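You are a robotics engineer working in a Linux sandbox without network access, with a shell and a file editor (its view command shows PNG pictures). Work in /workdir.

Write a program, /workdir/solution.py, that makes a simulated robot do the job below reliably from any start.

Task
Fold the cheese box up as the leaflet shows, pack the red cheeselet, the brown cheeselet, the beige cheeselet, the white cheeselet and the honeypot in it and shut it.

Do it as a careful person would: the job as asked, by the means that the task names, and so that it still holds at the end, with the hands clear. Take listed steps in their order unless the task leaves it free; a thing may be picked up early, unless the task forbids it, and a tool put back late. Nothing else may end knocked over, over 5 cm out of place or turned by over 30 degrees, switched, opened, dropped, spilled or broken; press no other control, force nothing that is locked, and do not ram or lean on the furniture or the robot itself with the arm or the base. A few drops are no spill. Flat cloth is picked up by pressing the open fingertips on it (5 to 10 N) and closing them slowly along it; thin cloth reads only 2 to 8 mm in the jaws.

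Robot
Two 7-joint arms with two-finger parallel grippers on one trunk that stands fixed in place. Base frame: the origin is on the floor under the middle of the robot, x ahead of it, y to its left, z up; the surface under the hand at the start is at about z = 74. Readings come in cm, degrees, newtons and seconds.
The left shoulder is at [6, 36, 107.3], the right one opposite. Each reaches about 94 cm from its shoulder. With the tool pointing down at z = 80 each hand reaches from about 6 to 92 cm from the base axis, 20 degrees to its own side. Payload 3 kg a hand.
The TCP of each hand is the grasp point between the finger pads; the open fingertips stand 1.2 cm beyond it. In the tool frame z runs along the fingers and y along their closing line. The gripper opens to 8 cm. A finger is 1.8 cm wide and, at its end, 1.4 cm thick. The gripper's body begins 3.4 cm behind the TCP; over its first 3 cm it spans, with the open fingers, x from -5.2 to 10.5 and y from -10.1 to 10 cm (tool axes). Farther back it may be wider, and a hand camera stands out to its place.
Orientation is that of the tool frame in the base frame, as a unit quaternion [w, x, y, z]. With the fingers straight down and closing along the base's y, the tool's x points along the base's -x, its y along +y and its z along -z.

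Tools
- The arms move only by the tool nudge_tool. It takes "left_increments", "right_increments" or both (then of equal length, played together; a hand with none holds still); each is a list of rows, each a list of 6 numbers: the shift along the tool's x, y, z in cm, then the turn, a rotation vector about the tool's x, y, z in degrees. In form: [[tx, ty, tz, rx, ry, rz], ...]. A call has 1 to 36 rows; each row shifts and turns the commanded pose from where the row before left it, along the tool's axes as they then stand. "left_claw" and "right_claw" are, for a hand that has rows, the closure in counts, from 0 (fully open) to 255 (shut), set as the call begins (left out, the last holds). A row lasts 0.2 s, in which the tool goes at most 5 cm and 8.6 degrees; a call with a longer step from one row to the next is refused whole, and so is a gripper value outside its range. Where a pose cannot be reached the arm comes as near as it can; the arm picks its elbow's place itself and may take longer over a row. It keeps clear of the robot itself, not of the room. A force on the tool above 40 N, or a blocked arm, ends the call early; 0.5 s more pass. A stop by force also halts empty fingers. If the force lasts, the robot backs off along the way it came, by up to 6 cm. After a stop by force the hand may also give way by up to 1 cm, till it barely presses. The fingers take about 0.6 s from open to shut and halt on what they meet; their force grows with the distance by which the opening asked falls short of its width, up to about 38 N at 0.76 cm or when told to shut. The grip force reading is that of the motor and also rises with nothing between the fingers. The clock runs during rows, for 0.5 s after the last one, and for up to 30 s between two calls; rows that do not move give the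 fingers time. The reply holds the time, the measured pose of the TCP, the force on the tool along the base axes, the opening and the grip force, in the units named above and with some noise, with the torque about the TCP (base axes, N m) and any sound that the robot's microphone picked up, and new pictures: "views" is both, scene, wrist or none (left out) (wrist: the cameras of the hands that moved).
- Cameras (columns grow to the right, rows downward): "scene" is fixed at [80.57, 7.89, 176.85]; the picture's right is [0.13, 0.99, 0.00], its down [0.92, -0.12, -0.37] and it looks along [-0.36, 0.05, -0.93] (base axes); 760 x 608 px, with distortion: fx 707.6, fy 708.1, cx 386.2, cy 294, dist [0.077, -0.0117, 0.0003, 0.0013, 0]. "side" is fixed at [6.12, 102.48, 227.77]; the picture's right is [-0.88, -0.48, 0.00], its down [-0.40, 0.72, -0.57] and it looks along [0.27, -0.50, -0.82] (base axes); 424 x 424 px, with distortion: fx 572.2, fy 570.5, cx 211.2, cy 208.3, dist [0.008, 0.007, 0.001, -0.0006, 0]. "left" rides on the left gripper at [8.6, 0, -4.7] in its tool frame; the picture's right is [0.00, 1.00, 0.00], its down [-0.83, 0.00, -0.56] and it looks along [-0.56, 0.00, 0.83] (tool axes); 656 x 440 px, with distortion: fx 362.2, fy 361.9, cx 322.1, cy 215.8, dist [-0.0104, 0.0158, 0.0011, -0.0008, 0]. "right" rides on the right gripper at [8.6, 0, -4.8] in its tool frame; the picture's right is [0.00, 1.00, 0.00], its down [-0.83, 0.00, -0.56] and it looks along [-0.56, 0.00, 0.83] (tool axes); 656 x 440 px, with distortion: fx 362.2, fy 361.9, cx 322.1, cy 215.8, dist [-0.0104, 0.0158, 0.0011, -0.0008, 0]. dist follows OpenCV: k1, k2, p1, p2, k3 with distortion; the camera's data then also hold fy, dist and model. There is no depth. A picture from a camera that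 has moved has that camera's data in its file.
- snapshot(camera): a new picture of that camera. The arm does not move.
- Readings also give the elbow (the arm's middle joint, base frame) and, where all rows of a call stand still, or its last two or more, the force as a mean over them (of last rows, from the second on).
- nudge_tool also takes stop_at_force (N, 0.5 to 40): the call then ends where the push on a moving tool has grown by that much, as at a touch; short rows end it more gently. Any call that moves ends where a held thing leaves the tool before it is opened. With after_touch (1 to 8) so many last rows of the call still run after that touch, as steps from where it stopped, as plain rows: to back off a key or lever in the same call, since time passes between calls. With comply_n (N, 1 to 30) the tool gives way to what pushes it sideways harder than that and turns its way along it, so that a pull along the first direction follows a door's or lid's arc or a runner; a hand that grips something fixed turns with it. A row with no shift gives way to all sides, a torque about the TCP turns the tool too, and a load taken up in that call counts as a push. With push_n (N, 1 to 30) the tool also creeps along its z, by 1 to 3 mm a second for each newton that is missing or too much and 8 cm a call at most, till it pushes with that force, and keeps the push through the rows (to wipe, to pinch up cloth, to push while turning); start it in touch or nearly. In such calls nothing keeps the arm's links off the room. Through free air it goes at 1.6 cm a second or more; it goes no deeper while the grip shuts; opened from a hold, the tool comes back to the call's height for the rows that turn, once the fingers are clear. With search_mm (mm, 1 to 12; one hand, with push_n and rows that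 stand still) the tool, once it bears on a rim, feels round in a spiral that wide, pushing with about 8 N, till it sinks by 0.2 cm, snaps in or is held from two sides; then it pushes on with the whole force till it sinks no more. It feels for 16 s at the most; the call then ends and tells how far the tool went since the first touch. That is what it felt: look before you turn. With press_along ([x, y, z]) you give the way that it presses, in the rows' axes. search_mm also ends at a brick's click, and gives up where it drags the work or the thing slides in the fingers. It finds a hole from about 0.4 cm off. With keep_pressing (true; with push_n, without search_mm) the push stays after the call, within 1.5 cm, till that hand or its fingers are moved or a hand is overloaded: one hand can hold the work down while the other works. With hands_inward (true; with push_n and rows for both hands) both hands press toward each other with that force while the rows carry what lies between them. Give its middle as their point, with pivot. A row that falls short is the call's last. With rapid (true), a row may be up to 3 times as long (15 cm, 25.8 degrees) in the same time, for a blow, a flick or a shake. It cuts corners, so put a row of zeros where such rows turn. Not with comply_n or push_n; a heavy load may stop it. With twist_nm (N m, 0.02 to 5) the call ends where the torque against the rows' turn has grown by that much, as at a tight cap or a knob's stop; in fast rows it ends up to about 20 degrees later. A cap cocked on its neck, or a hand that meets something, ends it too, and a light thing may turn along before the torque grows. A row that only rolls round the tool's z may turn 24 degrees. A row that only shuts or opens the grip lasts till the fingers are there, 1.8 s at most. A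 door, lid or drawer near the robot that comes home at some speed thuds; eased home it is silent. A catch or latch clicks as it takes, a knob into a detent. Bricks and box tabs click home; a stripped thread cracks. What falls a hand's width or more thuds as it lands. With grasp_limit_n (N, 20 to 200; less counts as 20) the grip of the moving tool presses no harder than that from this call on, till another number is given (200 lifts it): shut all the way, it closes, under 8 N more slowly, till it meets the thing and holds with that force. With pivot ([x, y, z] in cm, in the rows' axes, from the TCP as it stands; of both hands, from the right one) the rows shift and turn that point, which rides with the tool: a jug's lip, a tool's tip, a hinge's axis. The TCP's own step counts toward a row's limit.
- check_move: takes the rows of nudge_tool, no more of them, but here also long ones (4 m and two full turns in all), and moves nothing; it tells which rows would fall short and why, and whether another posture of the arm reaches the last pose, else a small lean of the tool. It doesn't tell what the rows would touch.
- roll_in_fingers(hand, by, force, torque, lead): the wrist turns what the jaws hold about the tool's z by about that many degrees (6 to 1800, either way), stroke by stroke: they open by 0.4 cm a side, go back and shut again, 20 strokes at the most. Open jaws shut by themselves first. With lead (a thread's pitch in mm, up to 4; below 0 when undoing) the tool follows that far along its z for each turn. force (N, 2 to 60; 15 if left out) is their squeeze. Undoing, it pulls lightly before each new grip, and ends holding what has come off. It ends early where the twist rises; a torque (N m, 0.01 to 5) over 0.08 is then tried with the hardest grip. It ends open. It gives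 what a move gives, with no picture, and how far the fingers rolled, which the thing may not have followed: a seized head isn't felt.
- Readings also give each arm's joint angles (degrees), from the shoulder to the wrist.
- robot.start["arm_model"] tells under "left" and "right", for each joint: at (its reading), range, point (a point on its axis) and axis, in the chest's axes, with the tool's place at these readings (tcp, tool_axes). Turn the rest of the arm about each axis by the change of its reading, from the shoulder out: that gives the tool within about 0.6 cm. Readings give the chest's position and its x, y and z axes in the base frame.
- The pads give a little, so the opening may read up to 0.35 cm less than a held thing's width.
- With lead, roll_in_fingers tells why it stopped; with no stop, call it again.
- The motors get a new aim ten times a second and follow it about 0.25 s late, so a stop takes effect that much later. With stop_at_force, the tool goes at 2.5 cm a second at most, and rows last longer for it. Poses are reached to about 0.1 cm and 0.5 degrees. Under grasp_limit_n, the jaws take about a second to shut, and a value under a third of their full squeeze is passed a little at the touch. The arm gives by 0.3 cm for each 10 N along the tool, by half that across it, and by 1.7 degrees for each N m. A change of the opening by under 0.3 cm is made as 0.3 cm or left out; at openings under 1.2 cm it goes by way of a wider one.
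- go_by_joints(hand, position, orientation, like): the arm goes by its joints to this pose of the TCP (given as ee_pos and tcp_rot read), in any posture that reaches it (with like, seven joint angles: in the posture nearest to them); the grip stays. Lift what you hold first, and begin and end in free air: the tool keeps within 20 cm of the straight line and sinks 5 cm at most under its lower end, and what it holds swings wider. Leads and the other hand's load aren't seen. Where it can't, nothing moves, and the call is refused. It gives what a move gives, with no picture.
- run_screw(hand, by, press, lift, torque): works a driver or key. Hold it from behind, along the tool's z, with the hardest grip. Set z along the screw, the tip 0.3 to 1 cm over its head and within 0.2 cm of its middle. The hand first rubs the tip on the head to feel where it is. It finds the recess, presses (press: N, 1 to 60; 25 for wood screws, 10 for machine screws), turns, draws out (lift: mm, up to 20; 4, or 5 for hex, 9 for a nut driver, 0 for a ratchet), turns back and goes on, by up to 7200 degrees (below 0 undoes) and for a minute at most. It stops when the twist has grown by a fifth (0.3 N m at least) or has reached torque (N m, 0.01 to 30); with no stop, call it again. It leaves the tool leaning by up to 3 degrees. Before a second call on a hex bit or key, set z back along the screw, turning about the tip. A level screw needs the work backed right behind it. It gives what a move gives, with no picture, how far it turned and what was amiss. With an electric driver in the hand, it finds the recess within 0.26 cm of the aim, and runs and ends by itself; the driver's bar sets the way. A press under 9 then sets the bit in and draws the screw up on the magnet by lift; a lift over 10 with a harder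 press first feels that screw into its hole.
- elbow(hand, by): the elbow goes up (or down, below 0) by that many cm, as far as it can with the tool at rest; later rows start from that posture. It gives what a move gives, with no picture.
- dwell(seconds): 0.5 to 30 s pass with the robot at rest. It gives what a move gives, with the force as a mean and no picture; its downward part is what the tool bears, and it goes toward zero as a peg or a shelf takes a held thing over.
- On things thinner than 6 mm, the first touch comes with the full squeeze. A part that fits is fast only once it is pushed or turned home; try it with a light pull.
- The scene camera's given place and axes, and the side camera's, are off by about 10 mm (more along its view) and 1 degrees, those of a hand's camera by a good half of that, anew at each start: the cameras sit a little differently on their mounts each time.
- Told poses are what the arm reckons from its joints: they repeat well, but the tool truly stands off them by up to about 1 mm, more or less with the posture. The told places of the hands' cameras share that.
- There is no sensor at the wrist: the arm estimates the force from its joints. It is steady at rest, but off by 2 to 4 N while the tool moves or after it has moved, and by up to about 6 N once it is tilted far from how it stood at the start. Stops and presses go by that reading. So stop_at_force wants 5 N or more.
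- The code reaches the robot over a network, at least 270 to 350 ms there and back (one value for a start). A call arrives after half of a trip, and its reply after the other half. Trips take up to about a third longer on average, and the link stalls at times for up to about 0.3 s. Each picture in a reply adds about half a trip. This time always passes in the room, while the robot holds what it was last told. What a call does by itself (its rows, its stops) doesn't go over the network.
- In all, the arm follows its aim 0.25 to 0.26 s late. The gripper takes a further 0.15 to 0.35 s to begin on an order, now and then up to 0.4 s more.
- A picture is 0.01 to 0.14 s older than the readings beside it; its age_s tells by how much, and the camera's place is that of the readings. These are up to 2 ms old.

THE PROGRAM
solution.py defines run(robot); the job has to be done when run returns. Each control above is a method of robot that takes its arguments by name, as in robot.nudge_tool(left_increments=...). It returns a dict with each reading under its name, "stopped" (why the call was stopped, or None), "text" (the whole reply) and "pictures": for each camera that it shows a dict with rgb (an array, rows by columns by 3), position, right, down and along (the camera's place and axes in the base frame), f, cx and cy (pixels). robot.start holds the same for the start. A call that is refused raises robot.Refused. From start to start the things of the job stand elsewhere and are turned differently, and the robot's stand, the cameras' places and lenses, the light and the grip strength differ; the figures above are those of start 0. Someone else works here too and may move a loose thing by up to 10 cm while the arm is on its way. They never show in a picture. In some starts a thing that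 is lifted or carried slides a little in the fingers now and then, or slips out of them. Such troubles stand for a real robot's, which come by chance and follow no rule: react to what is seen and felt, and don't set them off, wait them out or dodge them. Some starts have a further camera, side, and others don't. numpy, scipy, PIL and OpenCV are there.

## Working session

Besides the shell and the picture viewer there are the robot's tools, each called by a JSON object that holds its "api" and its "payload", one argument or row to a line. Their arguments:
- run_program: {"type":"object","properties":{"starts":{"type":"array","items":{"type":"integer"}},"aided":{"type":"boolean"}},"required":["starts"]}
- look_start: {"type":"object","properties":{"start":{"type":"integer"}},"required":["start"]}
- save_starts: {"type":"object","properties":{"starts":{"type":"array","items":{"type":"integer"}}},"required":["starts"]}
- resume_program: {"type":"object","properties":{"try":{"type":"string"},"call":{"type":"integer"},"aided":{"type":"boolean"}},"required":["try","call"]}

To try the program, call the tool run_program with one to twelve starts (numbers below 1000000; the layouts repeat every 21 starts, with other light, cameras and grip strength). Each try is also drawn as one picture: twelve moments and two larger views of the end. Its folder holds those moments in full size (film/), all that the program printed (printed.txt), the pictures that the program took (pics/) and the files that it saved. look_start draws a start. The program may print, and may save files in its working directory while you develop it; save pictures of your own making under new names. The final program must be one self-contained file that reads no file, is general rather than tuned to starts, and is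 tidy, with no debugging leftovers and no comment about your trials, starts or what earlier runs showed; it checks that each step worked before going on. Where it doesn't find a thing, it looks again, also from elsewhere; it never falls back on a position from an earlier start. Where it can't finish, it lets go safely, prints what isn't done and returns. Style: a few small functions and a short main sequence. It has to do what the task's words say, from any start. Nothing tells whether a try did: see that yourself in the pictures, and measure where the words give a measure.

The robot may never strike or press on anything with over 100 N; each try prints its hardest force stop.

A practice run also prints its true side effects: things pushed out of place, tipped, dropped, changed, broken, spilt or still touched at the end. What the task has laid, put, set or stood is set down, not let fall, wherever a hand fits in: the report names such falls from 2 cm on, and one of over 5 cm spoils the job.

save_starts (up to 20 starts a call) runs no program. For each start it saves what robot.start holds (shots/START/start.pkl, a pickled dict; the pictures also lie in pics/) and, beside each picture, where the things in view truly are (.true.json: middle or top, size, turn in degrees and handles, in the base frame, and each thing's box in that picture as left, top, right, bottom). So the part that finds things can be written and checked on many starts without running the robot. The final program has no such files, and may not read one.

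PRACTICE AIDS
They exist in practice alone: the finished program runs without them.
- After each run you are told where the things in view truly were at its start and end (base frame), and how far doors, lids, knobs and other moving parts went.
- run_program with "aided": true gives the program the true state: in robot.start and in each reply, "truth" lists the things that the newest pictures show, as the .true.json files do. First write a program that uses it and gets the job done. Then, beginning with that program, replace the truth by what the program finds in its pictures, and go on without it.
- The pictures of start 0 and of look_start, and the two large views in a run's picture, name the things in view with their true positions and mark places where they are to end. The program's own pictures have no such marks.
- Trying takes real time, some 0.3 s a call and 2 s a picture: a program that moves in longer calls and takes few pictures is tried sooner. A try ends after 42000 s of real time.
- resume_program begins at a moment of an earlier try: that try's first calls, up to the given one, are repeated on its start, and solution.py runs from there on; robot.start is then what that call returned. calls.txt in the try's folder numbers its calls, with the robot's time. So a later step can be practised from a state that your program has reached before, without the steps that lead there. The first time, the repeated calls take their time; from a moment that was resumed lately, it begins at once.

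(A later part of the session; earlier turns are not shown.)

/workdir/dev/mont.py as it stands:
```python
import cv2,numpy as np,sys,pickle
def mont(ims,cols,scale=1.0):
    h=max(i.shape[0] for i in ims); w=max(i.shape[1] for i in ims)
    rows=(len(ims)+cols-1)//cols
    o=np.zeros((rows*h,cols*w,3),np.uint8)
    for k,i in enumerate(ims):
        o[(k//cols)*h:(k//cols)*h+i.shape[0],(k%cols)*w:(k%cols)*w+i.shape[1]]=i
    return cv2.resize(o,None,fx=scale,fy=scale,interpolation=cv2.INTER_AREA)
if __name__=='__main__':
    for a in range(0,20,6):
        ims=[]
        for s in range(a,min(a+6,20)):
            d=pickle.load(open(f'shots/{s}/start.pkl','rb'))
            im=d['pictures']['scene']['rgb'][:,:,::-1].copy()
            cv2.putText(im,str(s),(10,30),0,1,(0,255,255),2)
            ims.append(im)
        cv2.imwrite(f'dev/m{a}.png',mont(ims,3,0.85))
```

View /workdir/dev/a.png

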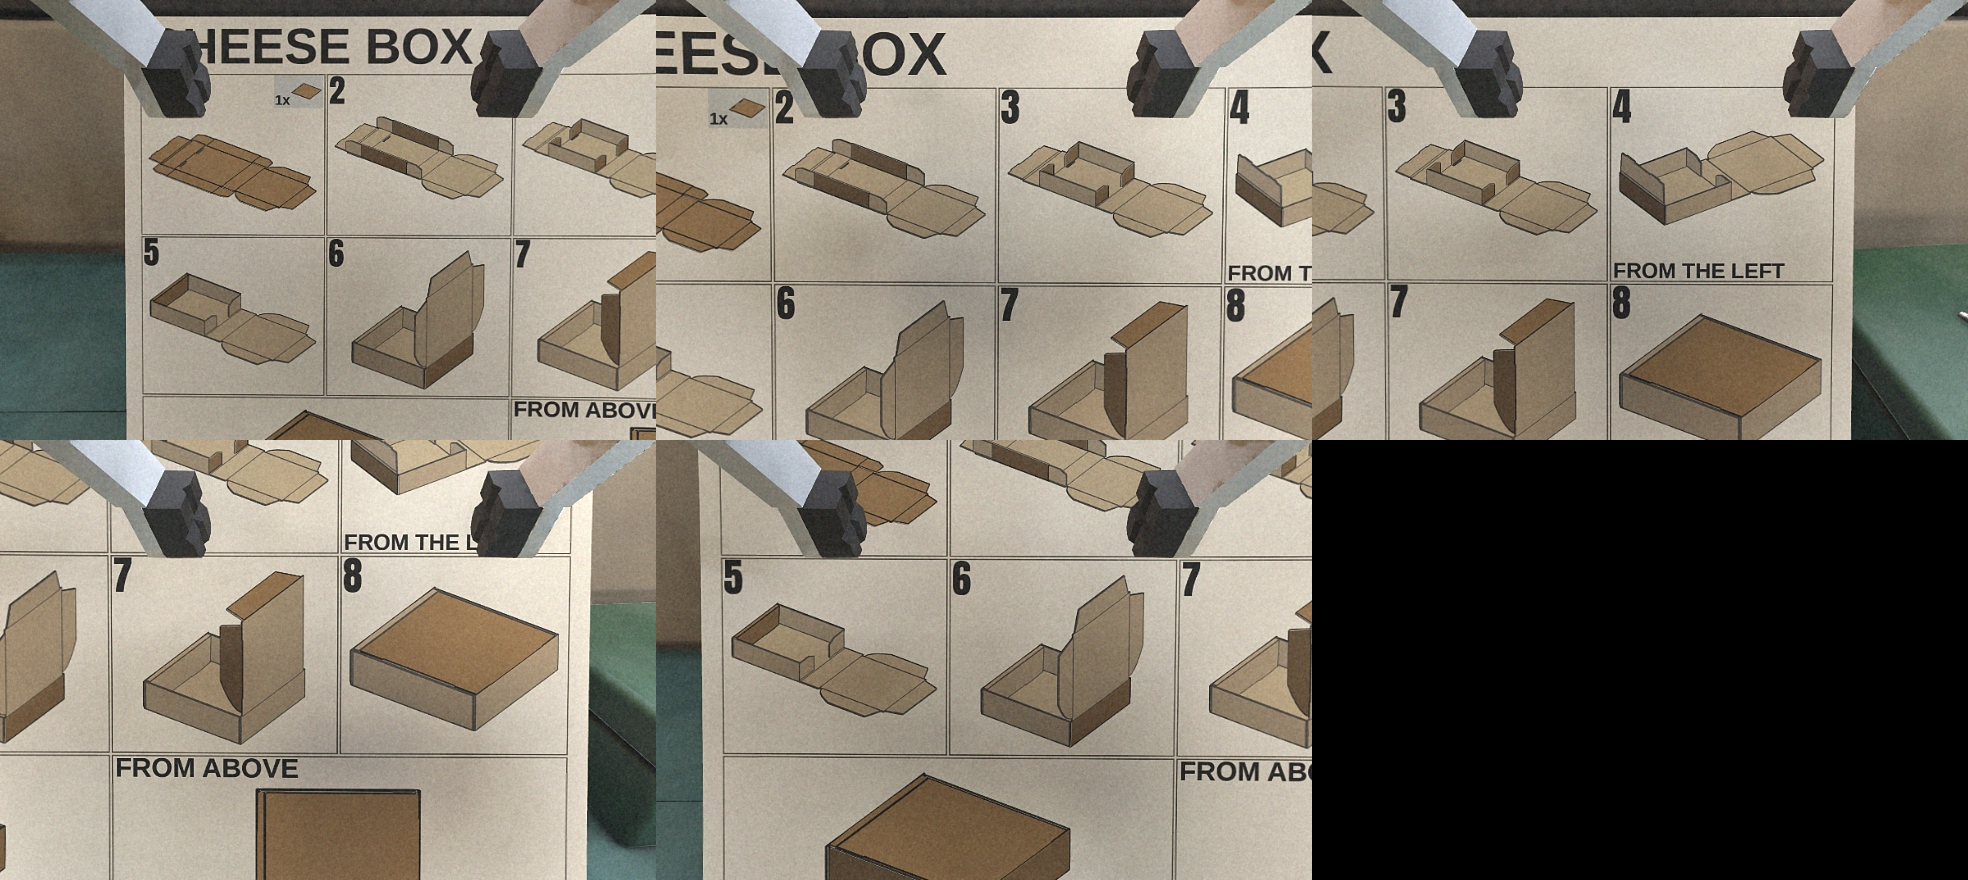

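View /workdir/dev/b.png

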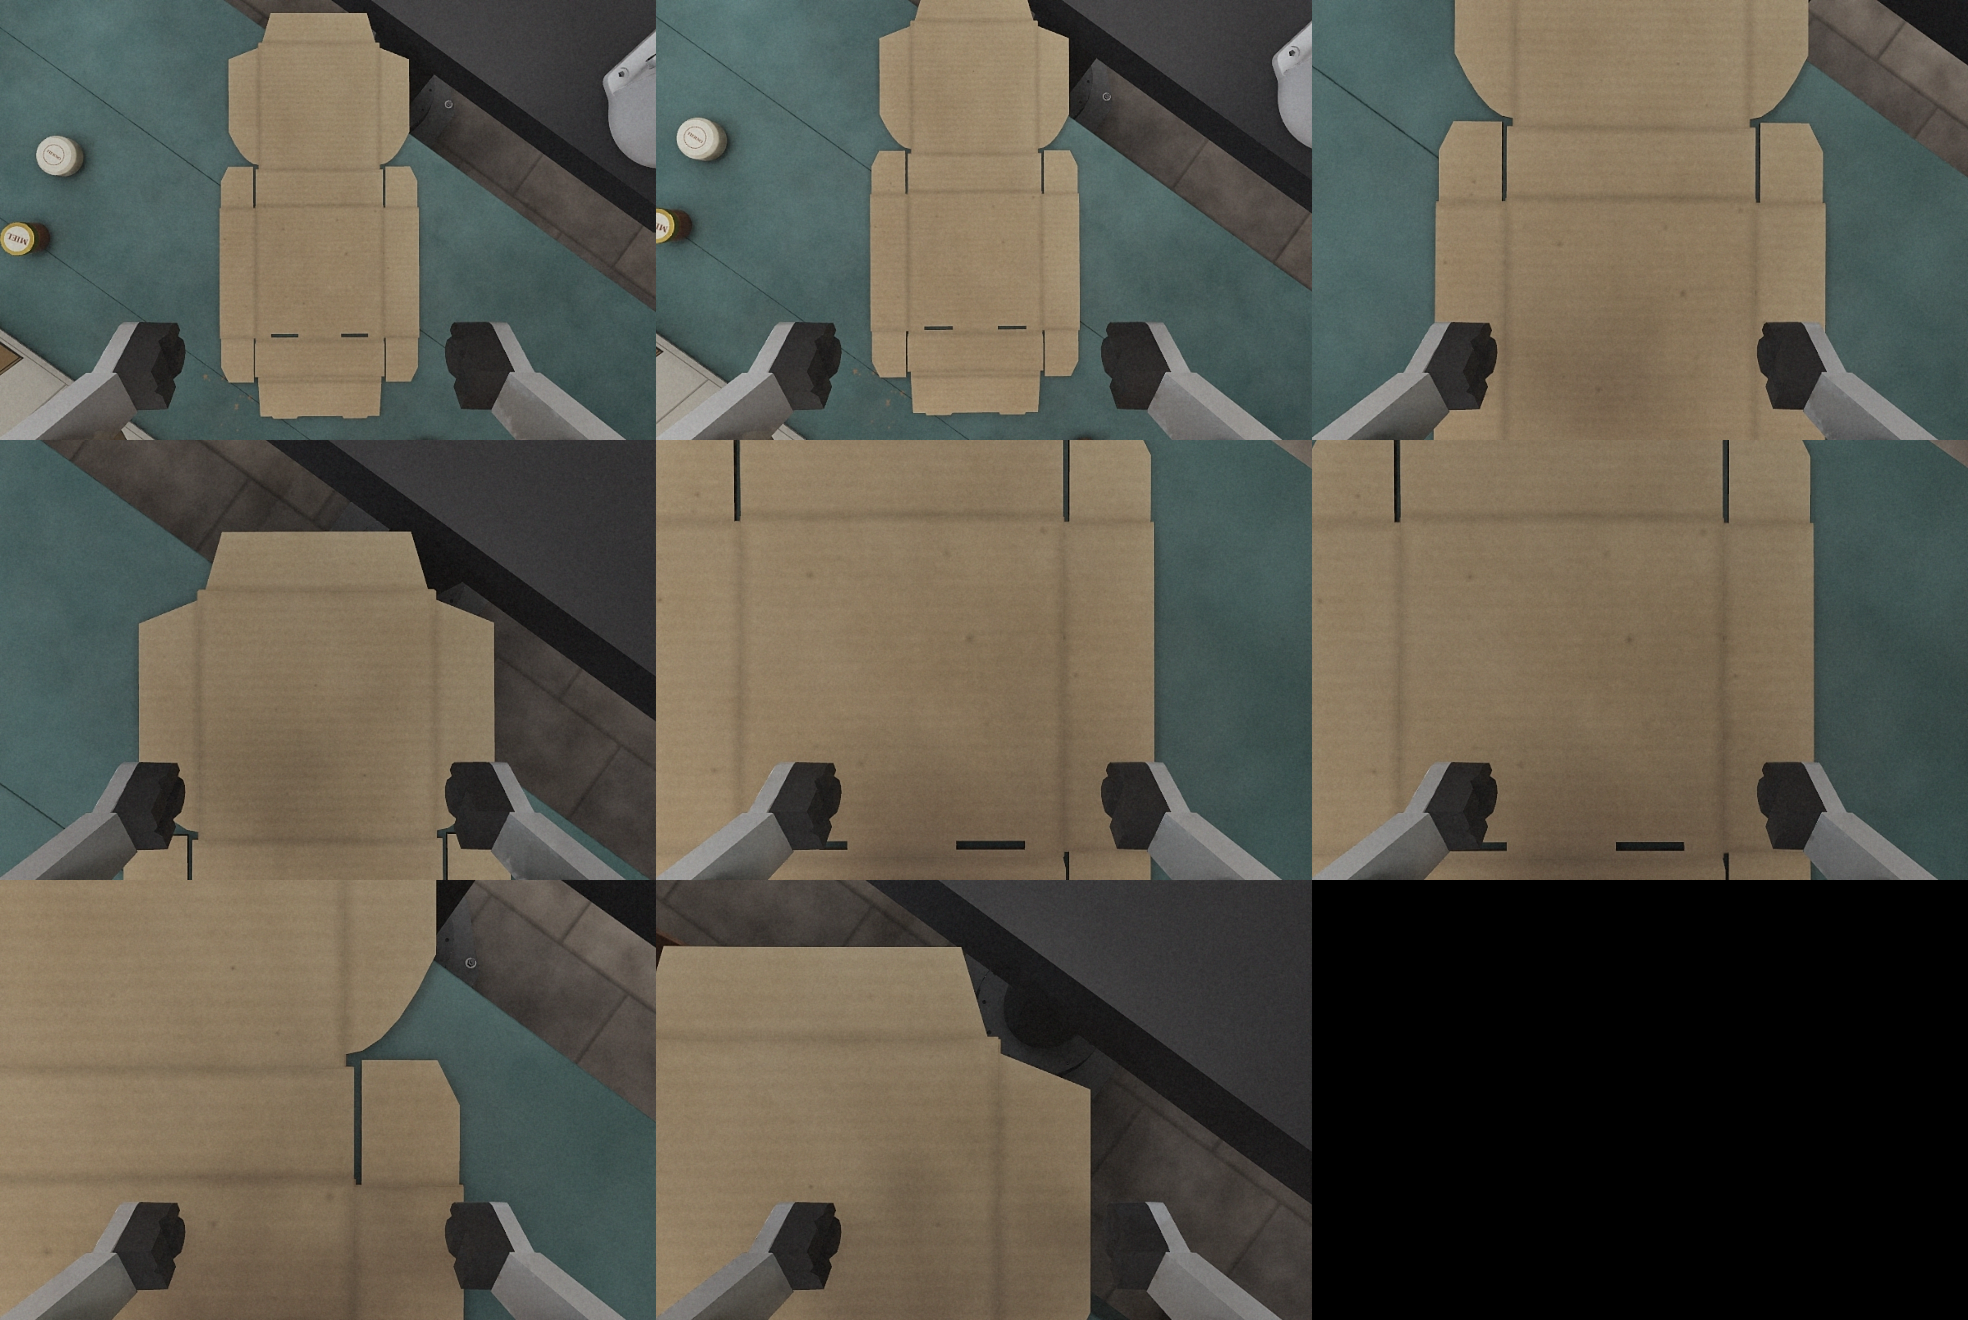

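```bash
cd /workdir; cat > dev/vis.py <<'E'
import cv2,numpy as np,json
def loadpic(p):
    d=json.load(open(p.replace('.png','.json'))); d['rgb']=cv2.imread(p)[:,:,::-1].copy(); return d
def project(c,P):
    P=np.asarray(P,float)-np.array(c['position'])
    z=P@np.array(c['along']); x=P@np.array(c['right'])/z; y=P@np.array(c['down'])/z
    k1,k2,p1,p2,k3=c.get('dist',[0]*5); r2=x*x+y*y; g=1+r2*(k1+r2*(k2+r2*k3))
    return np.stack([c['cx']+c['f']*(x*g+2*p1*x*y+p2*(r2+2*x*x)),c['cy']+c.get('fy',c['f'])*(y*g+p1*(r2+2*y*y)+2*p2*x*y)],-1)
def rect(c,o,yaw,ur,vr,s,z=74.3):
    u,v=np.meshgrid(np.arange(ur[0],ur[1],1/s),np.arange(vr[1],vr[0],-1/s))
    a=np.radians(yaw)
    P=np.stack([o[0]+u*np.cos(a)-v*np.sin(a),o[1]+u*np.sin(a)+v*np.cos(a),0*u+z],-1)
    m=project(c,P).astype(np.float32)
    return cv2.remap(c['rgb'],m[...,0],m[...,1],cv2.INTER_LINEAR)
E
python3 - <<'E'
import sys; sys.path.insert(0,'dev')
from vis import *
from mont import mont
ims=[]
for n,ur,vr in [('013',(-15,15),(-21,-6)),('014',(-15,15),(6,21)),('016',(-15,15),(22,37))]:
    c=loadpic(f'runs/003_start18/pics/{n}_right.png'); print(c['position'])
    s=40
    im=rect(c,(50.7,10.7),126,ur,vr,s)[:,:,::-1].copy()
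    for u in range(ur[0],ur[1]):
        cv2.line(im,((u-ur[0])*s,0),((u-ur[0])*s,im.shape[0]),(255,255,255) if u%5==0 else (90,90,90),1) if u%5==0 else cv2.line(im,((u-ur[0])*s,0),((u-ur[0])*s,10),(255,255,255),1)
    for v in range(vr[0],vr[1]):
        cv2.putText(im,str(v),(0,(vr[1]-v)*s),0,.4,(0,255,255)); cv2.line(im,(0,(vr[1]-v)*s),(im.shape[1] if v%5==0 else 20,(vr[1]-v)*s),(255,255,255),1)
    ims.append(im)
cv2.imwrite('dev/a.png',mont(ims[::-1],1))
E
cat > dev/lib0.py <<'E'
import numpy as np, cv2, pickle
from scipy.spatial.transform import Rotation as Rot
def q2R(q): return Rot.from_quat([q[1],q[2],q[3],q[0]]).as_matrix()
def Rz(a): return Rot.from_euler('z',a,degrees=True).as_matrix()
def Ry(a): return Rot.from_euler('y',a,degrees=True).as_matrix()
def Rx(a): return Rot.from_euler('x',a,degrees=True).as_matrix()
D=np.diag([-1.,1,-1])
np.set_printoptions(precision=2,suppress=True,linewidth=200)
class B:
    def __init__(s,robot):
        s.r=robot; s.last=robot.start; s.cmd={h:s.pose(h) for h in ('left','right')}
    def pose(s,h): return np.array(s.last[h+'_ee_pos']),q2R(s.last[h+'_tcp_rot'])
    def rows(s,h,poses,step,turn):
        p0,R0=s.cmd[h]; rows=[]
        for p,R in poses:
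            p=np.asarray(p,float); rv=Rot.from_matrix(R0.T@R).as_rotvec()
            n=int(max(np.linalg.norm(p-p0)/step,np.degrees(np.linalg.norm(rv))/turn))+1
            for i in range(n):
                Ri=R0@Rot.from_rotvec(rv*i/n).as_matrix()
                rows.append([float(x) for x in list(Ri.T@(p-p0)/n)+list(np.degrees(rv/n))])
            p0,R0=p,R
        s.cmd[h]=(p0,R0)
        return rows
    def path(s,h,poses,step=3,turn=7,claw=None,tag='',**kw):
        rows=s.rows(h,poses,step,turn)
        if claw is not None: kw[h+'_claw']=claw
        for i in range(0,len(rows),36):
            k=dict(kw)
            if i+36<len(rows): k.pop('views',None)
            s.last=s.r.nudge_tool(**{h+'_increments':rows[i:i+36]},**k)
            if s.last['stopped']: break
        p,R=s.pose(h)
        print(tag,h,'t',s.last['time'],'p',p,'err',p-s.cmd[h][0],'rot %.1f'%np.degrees(Rot.from_matrix(R.T@s.cmd[h][1]).magnitude()),'F',s.last[h+'_ft_force'],'gap',s.last[h+'_finger_gap'],s.last['stopped'] or '')
        if s.last['stopped']: s.cmd[h]=s.pose(h)
        return s.last
    def go(s,h,p,R=None,**kw): return s.path(h,[(p,s.cmd[h][1] if R is None else R)],**kw)
    def truth(s,cams=('scene',),show=True):
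        T={}
        for c in cams:
            r=s.r.snapshot(camera=c)
            for t in r.get('truth',[]): T[t['name']]=t
        if show: print('   truth',T.get('cheese box',{}).get('centre'),T.get('cheese box',{}).get('yaw'),T.get('cheese box',{}).get('tilt'),{n[11:]:t['now'] for n,t in T.items() if 'now' in t and abs(t['now'])>0.5},'flat:',len([1 for t in T.values() if 'now' in t and abs(t['now'])<=0.5]))
        return T
E
cat dev/lib0.py - > solution.py <<'E'
def look(cam,target,up=(0,0,1)):
    a=np.array(target,float)-cam; a/=np.linalg.norm(a); r=np.cross(a,up); r/=np.linalg.norm(r); d=np.cross(a,r)
    Ct=np.array([[0,1,0],[-.83,0,-.56],[-.56,0,.83]]).T
    R=Rot.from_matrix(np.array([r,d,a]).T@Ct.T).as_matrix()
    return cam-R@[8.6,0,-4.8],R
def run(robot):
    b=B(robot)
    print(robot.start['truth'][:1])
    b.go('left',[50,15,100],D,claw=255)
    b.go('right',*look(np.array([50,-12,102.]),[50,15,102],up=(0,0,-1)),views='both')
    print(b.last['text'])
    b.go('left',[50,15,100],Rz(90)@D,claw=255)
    b.truth(['right'])
    b.go('left',[50,5,100],Rz(90)@D,claw=255)
    b.truth(['right'])
    b.go('left',[50,5,100],Rz(90)@D,claw=0)
    b.truth(['right'])
E
```

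```text
[45.84, 7.08, 119.99]
[44.22, 5.96, 98.22]
[28.93, -5.15, 98.14]
```

View /workdir/dev/a.png

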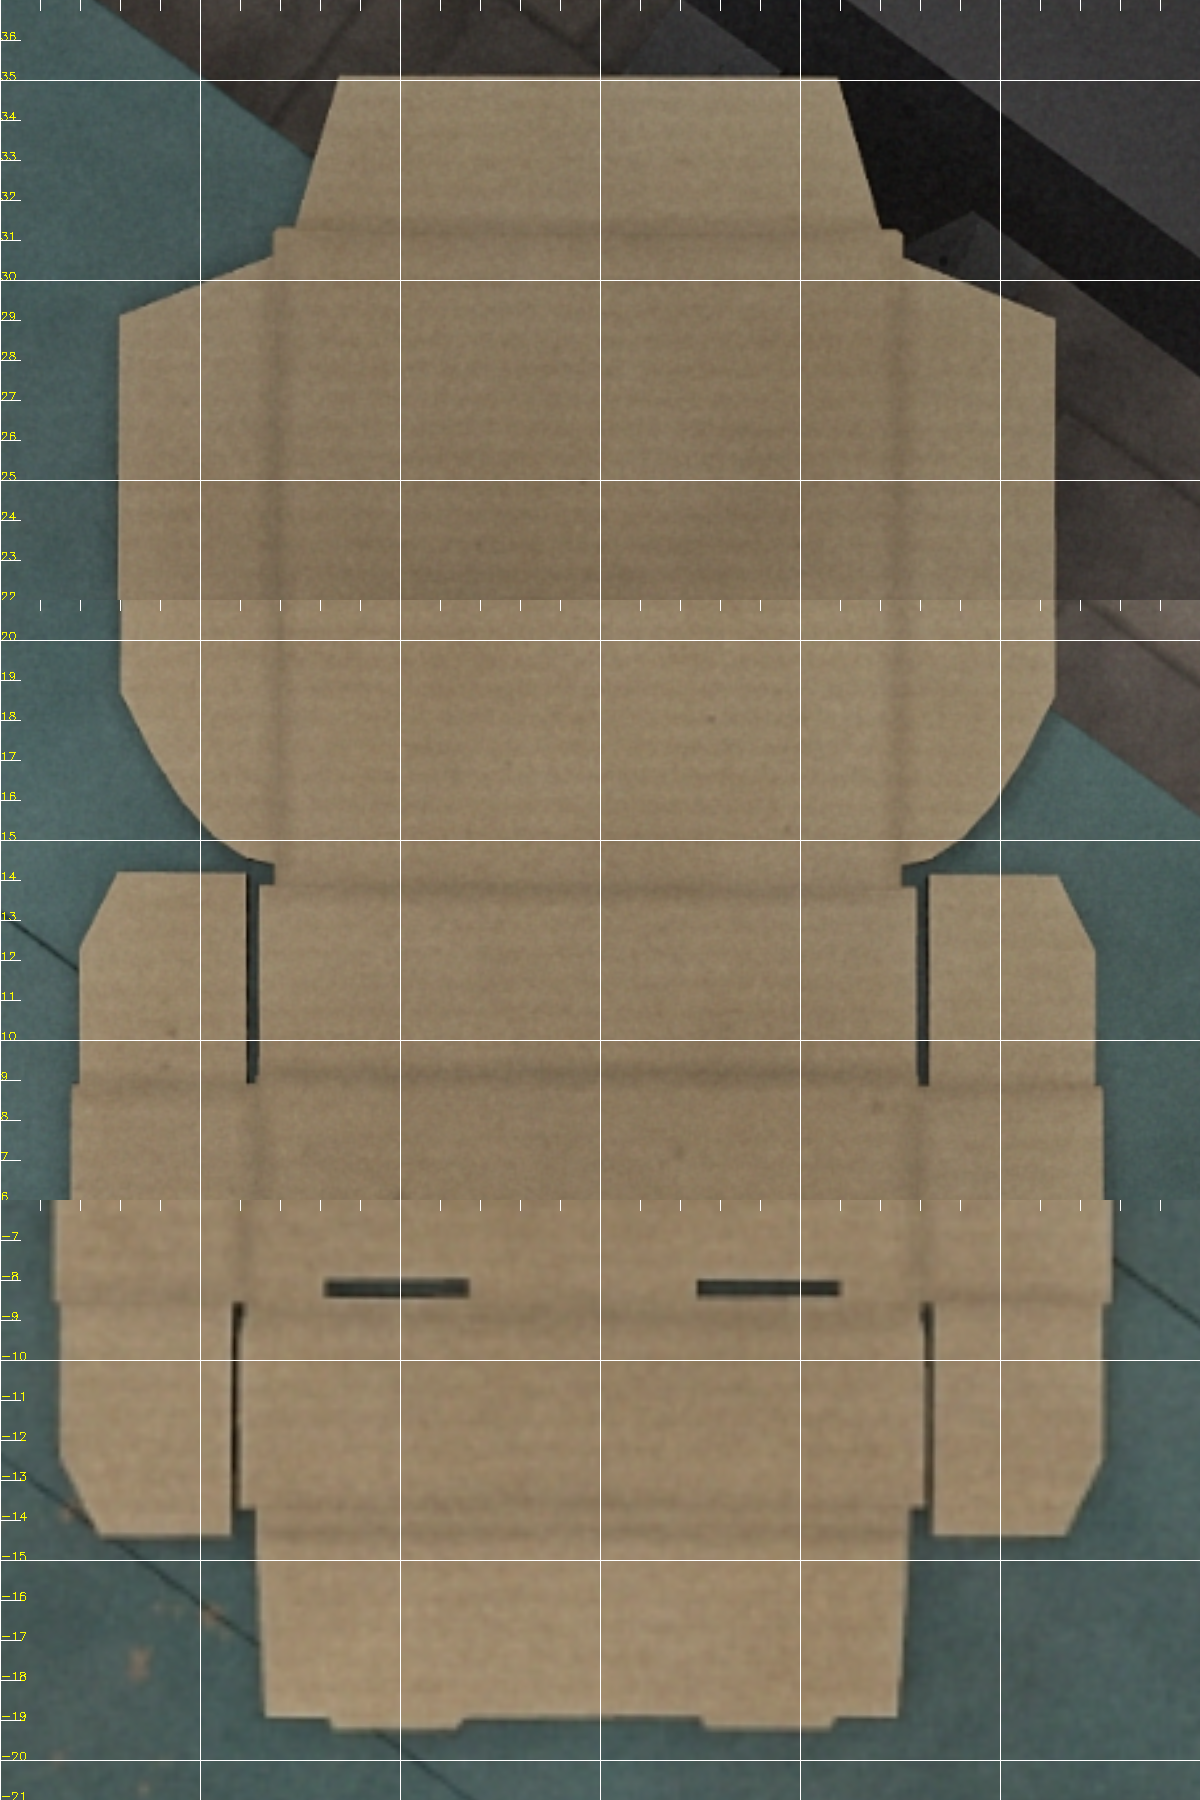

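{"api": "run_program", "payload": {
  "starts": [15],
  "aided": true
}}

```text
start 15: the program ran to its end; ended at 19 s after 8 calls; force stops 0; side effects: none; picture: runs/004_start15/film.png
truly, at the start (base frame, cm): cheese box middle [51.5, 5.8, 74.1], turned 3.0 degrees; red cheeselet middle [44.6, 47.6, 75.2], turned 106.0 degrees; cheese box inside top [51.5, 6.0, 74.3], turned 3.0 degrees; brown cheeselet middle [63.6, 48.2, 75.2], turned 24.0 degrees; beige cheeselet middle [75.3, 31.6, 75.2], turned 150.0 degrees; white cheeselet middle [60.9, -23.9, 75.2], turned -144.0 degrees; honeypot middle [79.2, -22.6, 75.5], turned 165.0 degrees; cheese box wall top middle [52.1, -8.6, 74.1], turned to -0.0 degrees (shut 90.0, open 0.0); cheese box front wall middle [52.0, -5.8, 74.1], turned to -0.0 degrees (shut 90.0, open 0.0); cheese box inner wall middle [52.2, -11.3, 74.1], turned to 0.0 degrees (shut 90.0, open 0.0); cheese box left front ear middle [40.9, -6.4, 74.1], turned to -0.0 degrees (shut 90.0, open 0.0); cheese box left lid wing middle [40.4, 28.4, 74.1], turned to 0.0 degrees (shut 90.0, open 0.0); cheese box left side middle [40.4, 5.3, 74.1], turned to 0.0 degrees (shut 90.0, open 0.0); cheese box right front ear middle [63.1, -5.4, 74.1], turned to -0.0 degrees (shut 90.0, open 0.0); cheese box lid middle [50.5, 28.5, 74.1], turned to 0.0 degrees (shut 90.0, open 0.0); cheese box lid flap middle [50.0, 39.1, 74.1], turned to 0.0 degrees (shut 90.0, open 0.0)
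truly, at the end (base frame, cm): cheese box middle [51.5, 5.8, 74.1], turned 3.0 degrees; red cheeselet middle [44.6, 47.6, 75.2], turned 106.0 degrees; cheese box inside top [51.5, 6.0, 74.3], turned 3.0 degrees; brown cheeselet middle [63.6, 48.2, 75.2], turned 24.0 degrees; beige cheeselet middle [75.3, 31.6, 75.2], turned 150.0 degrees; white cheeselet middle [60.9, -23.9, 75.2], turned -144.0 degrees; honeypot middle [79.2, -22.6, 75.5], turned 165.0 degrees; cheese box left side middle [40.4, 5.3, 74.1], turned to 0.0 degrees (shut 90.0, open 0.0); cheese box front wall middle [52.0, -5.8, 74.1], turned to -0.0 degrees (shut 90.0, open 0.0); cheese box back wall middle [51.0, 17.4, 74.1], turned to -0.0 degrees (shut 90.0, open 0.0); cheese box right side middle [62.6, 6.3, 74.1], turned to 0.0 degrees (shut 90.0, open 0.0); cheese box wall top middle [52.1, -8.6, 74.1], turned to -0.0 degrees (shut 90.0, open 0.0); cheese box left front ear middle [40.9, -6.4, 74.1], turned to -0.0 degrees (shut 90.0, open 0.0); cheese box left back ear middle [39.9, 16.9, 74.1], turned to 0.0 degrees (shut 90.0, open 0.0); cheese box inner wall middle [52.2, -11.3, 74.1], turned to 0.0 degrees (shut 90.0, open 0.0); cheese box right front ear middle [63.1, -5.4, 74.1], turned to -0.0 degrees (shut 90.0, open 0.0)
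truly, parts that move: cheese box wall top turns from 90 (shut) to 0 (open) degrees: -0 at the start, -0 to -0 on the way, -0 at the end; cheese box front wall turns from 90 (shut) to 0 (open) degrees: -0 at the start, -0 to -0 on the way, -0 at the end; cheese box inner wall turns from 90 (shut) to 0 (open) degrees: 0 at the start, 0 to 0 on the way, 0 at the end; cheese box left front ear turns from 90 (shut) to 0 (open) degrees: -0 at the start, -0 to -0 on the way, -0 at the end; cheese box left lid wing turns from 90 (shut) to 0 (open) degrees: 0 at the start, 0 to 0 on the way, 0 at the end; cheese box left side turns from 90 (shut) to 0 (open) degrees: 0 at the start, 0 to 0 on the way, 0 at the end; cheese box right front ear turns from 90 (shut) to 0 (open) degrees: -0 at the start, -0 to -0 on the way, -0 at the end; cheese box lid turns from 90 (shut) to 0 (open) degrees: 0 at the start, 0 to 0 on the way, 0 at the end
[{'name': 'cheese box', 'centre': [51.5, 5.8, 74.1], 'size': [17.3, 18.3, 0.3], 'yaw': 3.0, 'tilt': 0, 'foot_top_z': [74.0, 74.3]}]
 left t 2.9 p [ 50.    15.12 100.  ] err [0.   0.12 0.  ] rot 0.2 F [-0.2, -0.8, 0.6] gap 0.0 
 right t 6.8 p [ 50.    -3.18 106.51] err [0.   0.03 0.07] rot 0.2 F [0.3, 2.1, 0.3] gap 8.0 
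time: 6.8
left_ee_pos: [49.99, 15.11, 100.01]
left_tcp_rot: [-0.001, -0.001, 1.0, 0.001]
left_ft_force: [0.1, -0.9, 0.2]
left_moment: [0.07, -0.13, -0.03]
left_finger_gap: 0.0
left_grasp_force: 30.6
left_joint angles: [5.9, -5.3, 19.4, 135.7, 2.3, 49.4, 23.8]
left_elbow: [10.51, 32.8, 139.49]
right_ee_pos: [50.0, -3.18, 106.51]
right_tcp_rot: [0.333, -0.623, 0.625, 0.331]
right_ft_force: [0.3, 2.1, 0.3]
right_moment: [0.07, -0.02, 0.07]
right_finger_gap: 8.0
right_grasp_force: 0.1
right_joint angles: [45.6, -5.4, -18.7, 134.9, 74.2, 48.4, -115.8]
right_elbow: [11.31, -34.39, 139.47]
right joints allow a turn about the tool's z of: [230.0, -90.0]
chest position: [0.01, -0.01, 107.28]
chest axes: [[1.0, 0.0, 0.0001], [0.0, 1.0, 0.0], [-0.0001, 0.0, 1.0]]
 left t 11.4 p [49.97 15.02 99.99] err [-0.03  0.02 -0.01] rot 0.3 F [0.7, 1.3, 1.0] gap 0.0 
   truth [51.5, 5.8, 74.1] 3.0 0 {} flat: 9
 left t 15.4 p [49.98  5.13 99.99] err [-0.02  0.13 -0.01] rot 0.3 F [-0.1, 0.0, 0.3] gap 0.0 
   truth [51.5, 5.8, 74.1] 3.0 0 {} flat: 9
 left t 18.6 p [ 49.95   5.03 100.  ] err [-0.05  0.03  0.  ] rot 0.3 F [-1.0, 0.3, 0.2] gap 8.0 
   truth [51.5, 5.8, 74.1] 3.0 0 {} flat: 9
```

```bash
cd /workdir; python3 - <<'E'
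import sys; sys.path.insert(0,'dev')
from mont import *
from vis import *
import glob
f=sorted(glob.glob('runs/004_start15/pics/*right.png'))[1:]
ims=[]
for x,y in zip(f,(15,15,5,5)):
    c=loadpic(x); im=c['rgb'][:,:,::-1].copy()
    for dx in range(-12,13,2):
        for dz in range(-2,20,2):
            p=project(c,[50+dx,y,100+dz]); cv2.circle(im,tuple(np.round(p).astype(int)),2 if dx==0 and dz==0 else 1,(0,0,255) if dx%10==0 or dz%10==0 else (0,255,0),-1)
    ims.append(im[::-1,::-1])
cv2.imwrite('dev/a.png',mont(ims,2,1.4))
E
```

```text
(no output)
```

View /workdir/dev/a.png

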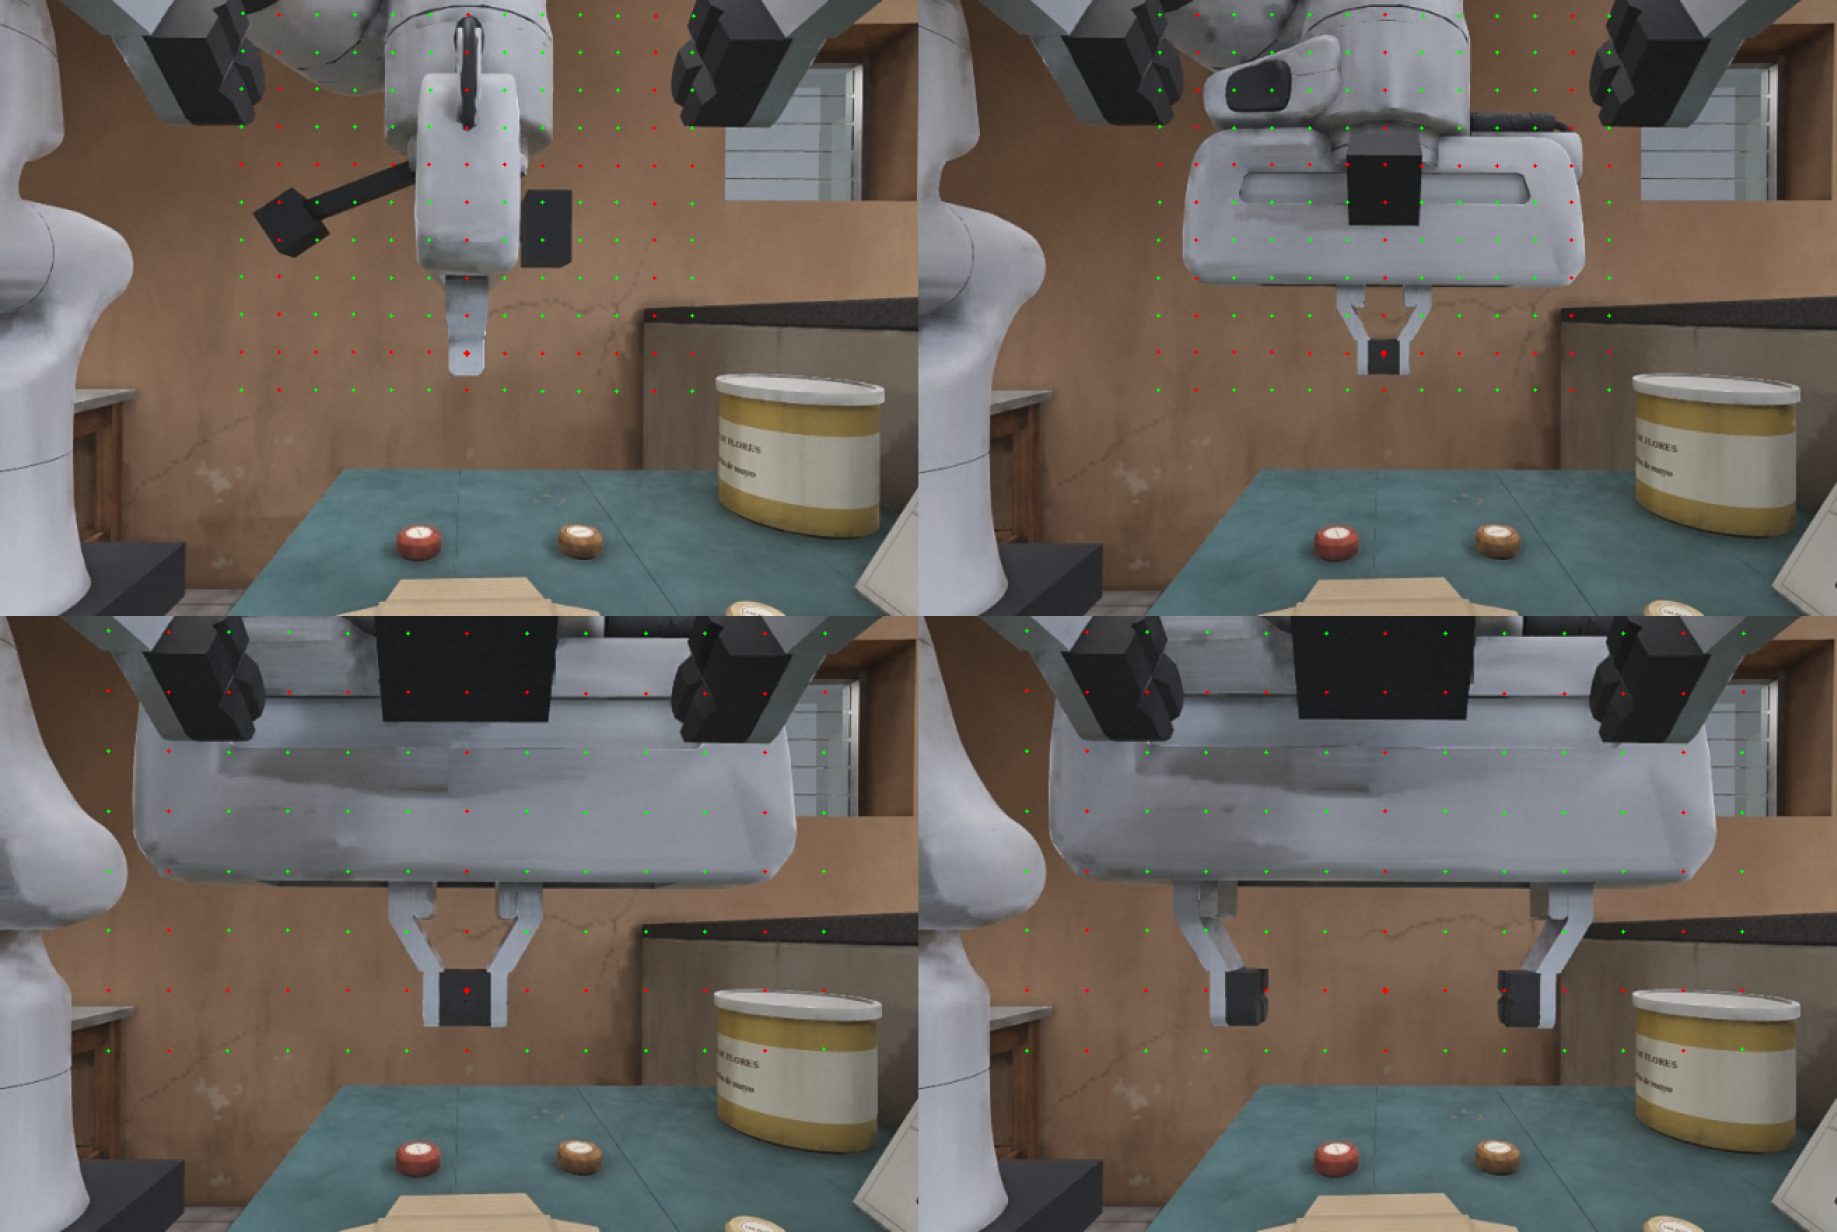

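```bash
cd /workdir; cat dev/lib0.py - > solution.py <<'E'
def run(robot):
    b=B(robot)
    O=np.array([51.5,5.8,74.0]); Rb=Rz(2.6)
    W=lambda u,v,z: O+Rb@[u,v,z]
    RL=Rb@Rz(-90)@D; RR=Rb@Rz(90)@D
    b.go('right',W(17,-12,20),RR,claw=255)
    b.go('left',W(0,7,20),RL,claw=255)
    b.go('left',W(0,7,2.5))
    r=b.go('left',W(0,7,0.5),step=.15,stop_at_force=6,tag='touch')
    print(r['text'])
    b.last=robot.nudge_tool(left_increments=[[0]*6]*6,push_n=15,keep_pressing=True); print(b.last['text'][:200])
    b.go('right',W(16.5,-6,2.5))
    b.go('right',W(16.5,-6,0.5),step=.15,stop_at_force=6,tag='touch')
    b.go('right',b.cmd['right'][0],tag='still')
    b.go('right',W(16.5,-6,1.26),tag='hover')
    b.go('right',W(14.0,-6,1.26),step=.08,stop_at_force=6,tag='edge')
    b.go('right',b.cmd['right'][0],tag='still')
    p=Rb.T@(b.cmd['right'][0]-O); print(p)
    L=p[0]-1.4-8.65-0.05
    arc=lambda a,L: W(8.65+L*np.cos(np.radians(a))+1.4,-6,1.26+L*np.sin(np.radians(a)))
    b.path('right',[(arc(a,L),RR) for a in np.arange(0,21,2)],tag='lift')
    b.truth(['right','scene'])
    b.path('right',[(arc(a,L),RR) for a in np.arange(22,41,3)],tag='lift')
    b.truth(['right'])
    b.go('right',b.cmd['right'][0]+[3,0,0])
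    b.truth(['right'])
E
```

```text
(no output)
```

{"api": "run_program", "payload": {
  "starts": [15],
  "aided": true
}}

```text
start 15: the program ran to its end; ended at 38 s after 18 calls; force stops 0; side effects: pw box is still touched; picture: runs/005_start15/film.png
truly, at the start (base frame, cm): cheese box middle [51.5, 5.8, 74.1], turned 3.0 degrees; red cheeselet middle [44.6, 47.6, 75.2], turned 106.0 degrees; cheese box inside top [51.5, 6.0, 74.3], turned 3.0 degrees; brown cheeselet middle [63.6, 48.2, 75.2], turned 24.0 degrees; beige cheeselet middle [75.3, 31.6, 75.2], turned 150.0 degrees; white cheeselet middle [60.9, -23.9, 75.2], turned -144.0 degrees; honeypot middle [79.2, -22.6, 75.5], turned 165.0 degrees; cheese box wall top middle [52.1, -8.6, 74.1], turned to -0.0 degrees (shut 90.0, open 0.0); cheese box front wall middle [52.0, -5.8, 74.1], turned to -0.0 degrees (shut 90.0, open 0.0); cheese box inner wall middle [52.2, -11.3, 74.1], turned to 0.0 degrees (shut 90.0, open 0.0); cheese box left front ear middle [40.9, -6.4, 74.1], turned to -0.0 degrees (shut 90.0, open 0.0); cheese box left lid wing middle [40.4, 28.4, 74.1], turned to 0.0 degrees (shut 90.0, open 0.0); cheese box left side middle [40.4, 5.3, 74.1], turned to 0.0 degrees (shut 90.0, open 0.0); cheese box right front ear middle [63.1, -5.4, 74.1], turned to -0.0 degrees (shut 90.0, open 0.0); cheese box lid middle [50.5, 28.5, 74.1], turned to 0.0 degrees (shut 90.0, open 0.0); cheese box lid flap middle [50.0, 39.1, 74.1], turned to 0.0 degrees (shut 90.0, open 0.0)
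truly, at the end (base frame, cm): cheese box middle [51.5, 5.7, 74.1], turned 2.0 degrees; red cheeselet middle [44.6, 47.6, 75.2], turned 106.0 degrees; cheese box inside top [51.5, 5.9, 74.3], turned 2.0 degrees; brown cheeselet middle [63.6, 48.2, 75.2], turned 24.0 degrees; beige cheeselet middle [75.3, 31.6, 75.2], turned 150.0 degrees; white cheeselet middle [60.9, -23.9, 75.2], turned -144.0 degrees; honeypot middle [79.2, -22.6, 75.5], turned 165.0 degrees; cheese box back wall middle [51.1, 17.3, 74.1], turned to 0.0 degrees (shut 90.0, open 0.0); cheese box right side middle [62.7, 6.1, 74.2], turned to 1.1 degrees (shut 90.0, open 0.0); cheese box right front ear middle [63.1, -5.6, 74.2], turned to 0.0 degrees (shut 90.0, open 0.0); cheese box right back ear middle [62.2, 17.7, 74.2], turned to 0.0 degrees (shut 90.0, open 0.0); cheese box left back ear middle [40.0, 16.9, 74.2], turned to 0.0 degrees (shut 90.0, open 0.0); cheese box left side middle [40.4, 5.3, 74.2], turned to 0.0 degrees (shut 90.0, open 0.0); cheese box lid middle [50.7, 28.4, 74.1], turned to -0.0 degrees (shut 90.0, open 0.0); cheese box front wall middle [52.0, -5.9, 74.2], turned to 0.0 degrees (shut 90.0, open 0.0); cheese box right lid wing middle [60.8, 29.1, 74.2], turned to 0.0 degrees (shut 90.0, open 0.0)
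truly, parts that move: cheese box wall top turns from 90 (shut) to 0 (open) degrees: -0 at the start, -0 to -0 on the way, -0 at the end; cheese box front wall turns from 90 (shut) to 0 (open) degrees: -0 at the start, -0 to -0 on the way, 0 at the end; cheese box inner wall turns from 90 (shut) to 0 (open) degrees: 0 at the start, 0 to 0 on the way, 0 at the end; cheese box left front ear turns from 90 (shut) to 0 (open) degrees: -0 at the start, -0 to -0 on the way, -0 at the end; cheese box left lid wing turns from 90 (shut) to 0 (open) degrees: 0 at the start, 0 to 0 on the way, 0 at the end; cheese box left side turns from 90 (shut) to 0 (open) degrees: 0 at the start, 0 to 0 on the way, 0 at the end; cheese box right front ear turns from 90 (shut) to 0 (open) degrees: -0 at the start, -0 to -0 on the way, 0 at the end; cheese box lid turns from 90 (shut) to 0 (open) degrees: 0 at the start, 0 to 0 on the way, -0 at the end
2, 12.8, 75.49]
left_tcp_rot: [-0.003, 0.691, 0.723, 0.001]
left_ft_force: [0.1, 1.5, 1.2]
left_moment: [-0.08, -0.04, -0.08]
left_finger_gap: 0.0
left_grasp_force: 30.4
left_joint angles: [20.0, 30.3, 5.7, 132.7, -10.3, 17.6, -52.6]
left_elbow: [27.4, 27.4, 130.51]
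right_ee_pos: [69.0, -5.42, 94.0]
right_tcp_rot: [0.0, 0.722, -0.692, 0.0]
right_ft_force: [0.4, -0.9, 0.1]
right_moment: [0.28, 0.14, 0.05]
right_finger_gap: 0.0
right_grasp_force: 30.4
right_joint angles: [18.0, 34.6, 9.7, 88.9, -6.5, 57.1, -62.9]
right_elbow: [29.0, -27.1, 128.7]
left joints allow a turn about the tool's z of: [190.0, -220.0]
chest position: [0.02, -0.01, 107.28]
chest axes: [[1.0, 0.0, 0.0], [0.0, 1.0, 0.0], [0.0, 0.0, 1.0]]
stopped in row 10 (left hand): the force on the tool changed by as much as was asked; the commanded pose now lies on the row's line, as far along as the tool got
time: 13.9
left_ee_pos: [51.23, 12.79, 75.47]
left_tcp_rot: [-0.002, 0.691, 0.723, 0.002]
left_ft_force: [-3.7, 3.6, 13.0]
left_mean force: [-3.91, 3.72, 13.64]
left_still pressing with: 15
left_momen
 right t 16.2 p [68.22  0.63 76.53] err [-0.04  0.08  0.03] rot 0.2 F [-0.9, -0.7, 0.7] gap 0.0 
touch right t 19.6 p [68.18  0.58 75.25] err [-0.08  0.03  0.75] rot 0.2 F [0.5, 0.4, 0.0] gap 0.0 stopped in row 13 (right hand): the force on the tool changed by as much as was asked; the commanded pose now lies on the row's line, as far along as the tool got
still right t 20.7 p [68.19  0.59 75.26] err [0.01 0.01 0.01] rot 0.0 F [0.5, 0.4, 0.0] gap 0.0 
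hover right t 21.8 p [68.25  0.58 75.23] err [-0.01  0.03 -0.03] rot 0.0 F [-0.8, 0.1, 1.8] gap 0.0 
edge right t 27.8 p [66.58  0.46 75.28] err [0.82 0.02 0.02] rot 0.3 F [-0.4, 0.3, -0.7] gap 0.0 stopped in row 26 (right hand): the force on the tool changed by as much as was asked; the commanded pose now lies on the row's line, as far along as the tool got
still right t 28.8 p [66.68  0.47 75.25] err [ 0.1   0.01 -0.03] rot 0.0 F [-0.7, 0.6, 0.6] gap 0.0 
[14.82 -6.02  1.28]
lift right t 31.9 p [66.34  0.5  76.82] err [ 0.1   0.04 -0.06] rot 0.3 F [0.6, 0.4, -0.3] gap 0.0 
   truth [51.5, 5.7, 74.1] 2.0 0 {'right side': 1.1} flat: 8
lift right t 35.3 p [65.51  0.44 78.26] err [ 0.08  0.01 -0.04] rot 0.3 F [-0.1, 0.4, -0.4] gap 0.0 
   truth [51.5, 5.7, 74.1] 2.0 0 {'right side': 1.1} flat: 8
 right t 37.1 p [68.44  0.44 78.14] err [ 0.01  0.01 -0.16] rot 0.5 F [-0.4, -1.2, -0.8] gap 0.0 
   truth [51.5, 5.7, 74.1] 2.0 0 {'right side': 1.1} flat: 8
```

```bash
cd /workdir; cat dev/lib0.py - > solution.py <<'E'
def run(robot):
    b=B(robot)
    O=np.array([51.5,5.8,74.0]); Rb=Rz(2.6)
    W=lambda u,v,z: O+Rb@[u,v,z]
    RL=Rb@Rz(-90)@D; RR=Rb@Rz(90)@D
    b.go('right',W(17,-12,20),RR,claw=255)
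    b.go('left',W(-2,7,20),RL,claw=0)
    b.go('left',W(-2,7,2.5))
    r=b.go('left',W(-2,7,0.5),step=.15,stop_at_force=6,tag='touch')
    b.last=robot.nudge_tool(left_increments=[[0]*6]*6,push_n=25,keep_pressing=True); print(b.last['left_ee_pos'],b.last['left_ft_force'])
    b.go('right',W(16.5,-6,2.5))
    b.go('right',W(16.0,-6,1.28),tag='hover')
    b.go('right',W(14.0,-6,1.28),step=.08,stop_at_force=6,tag='edge')
    p=Rb.T@(b.cmd['right'][0]-O); print(p)
    L=p[0]-1.4-8.65-0.2
    arc=lambda a,L: W(8.65+L*np.cos(np.radians(a))+1.4,-6,1.28+L*np.sin(np.radians(a)))
    b.go('right',arc(0,L),tag='preload')
    for a0 in (0,10,20,30):
        b.path('right',[(arc(a,L),RR) for a in np.arange(a0+2,a0+11,2)],tag='lift')
        b.truth(['right'])
    b.go('right',b.cmd['right'][0]+[3,0,0])
    b.truth(['right'])
E
```

```text
(no output)
```

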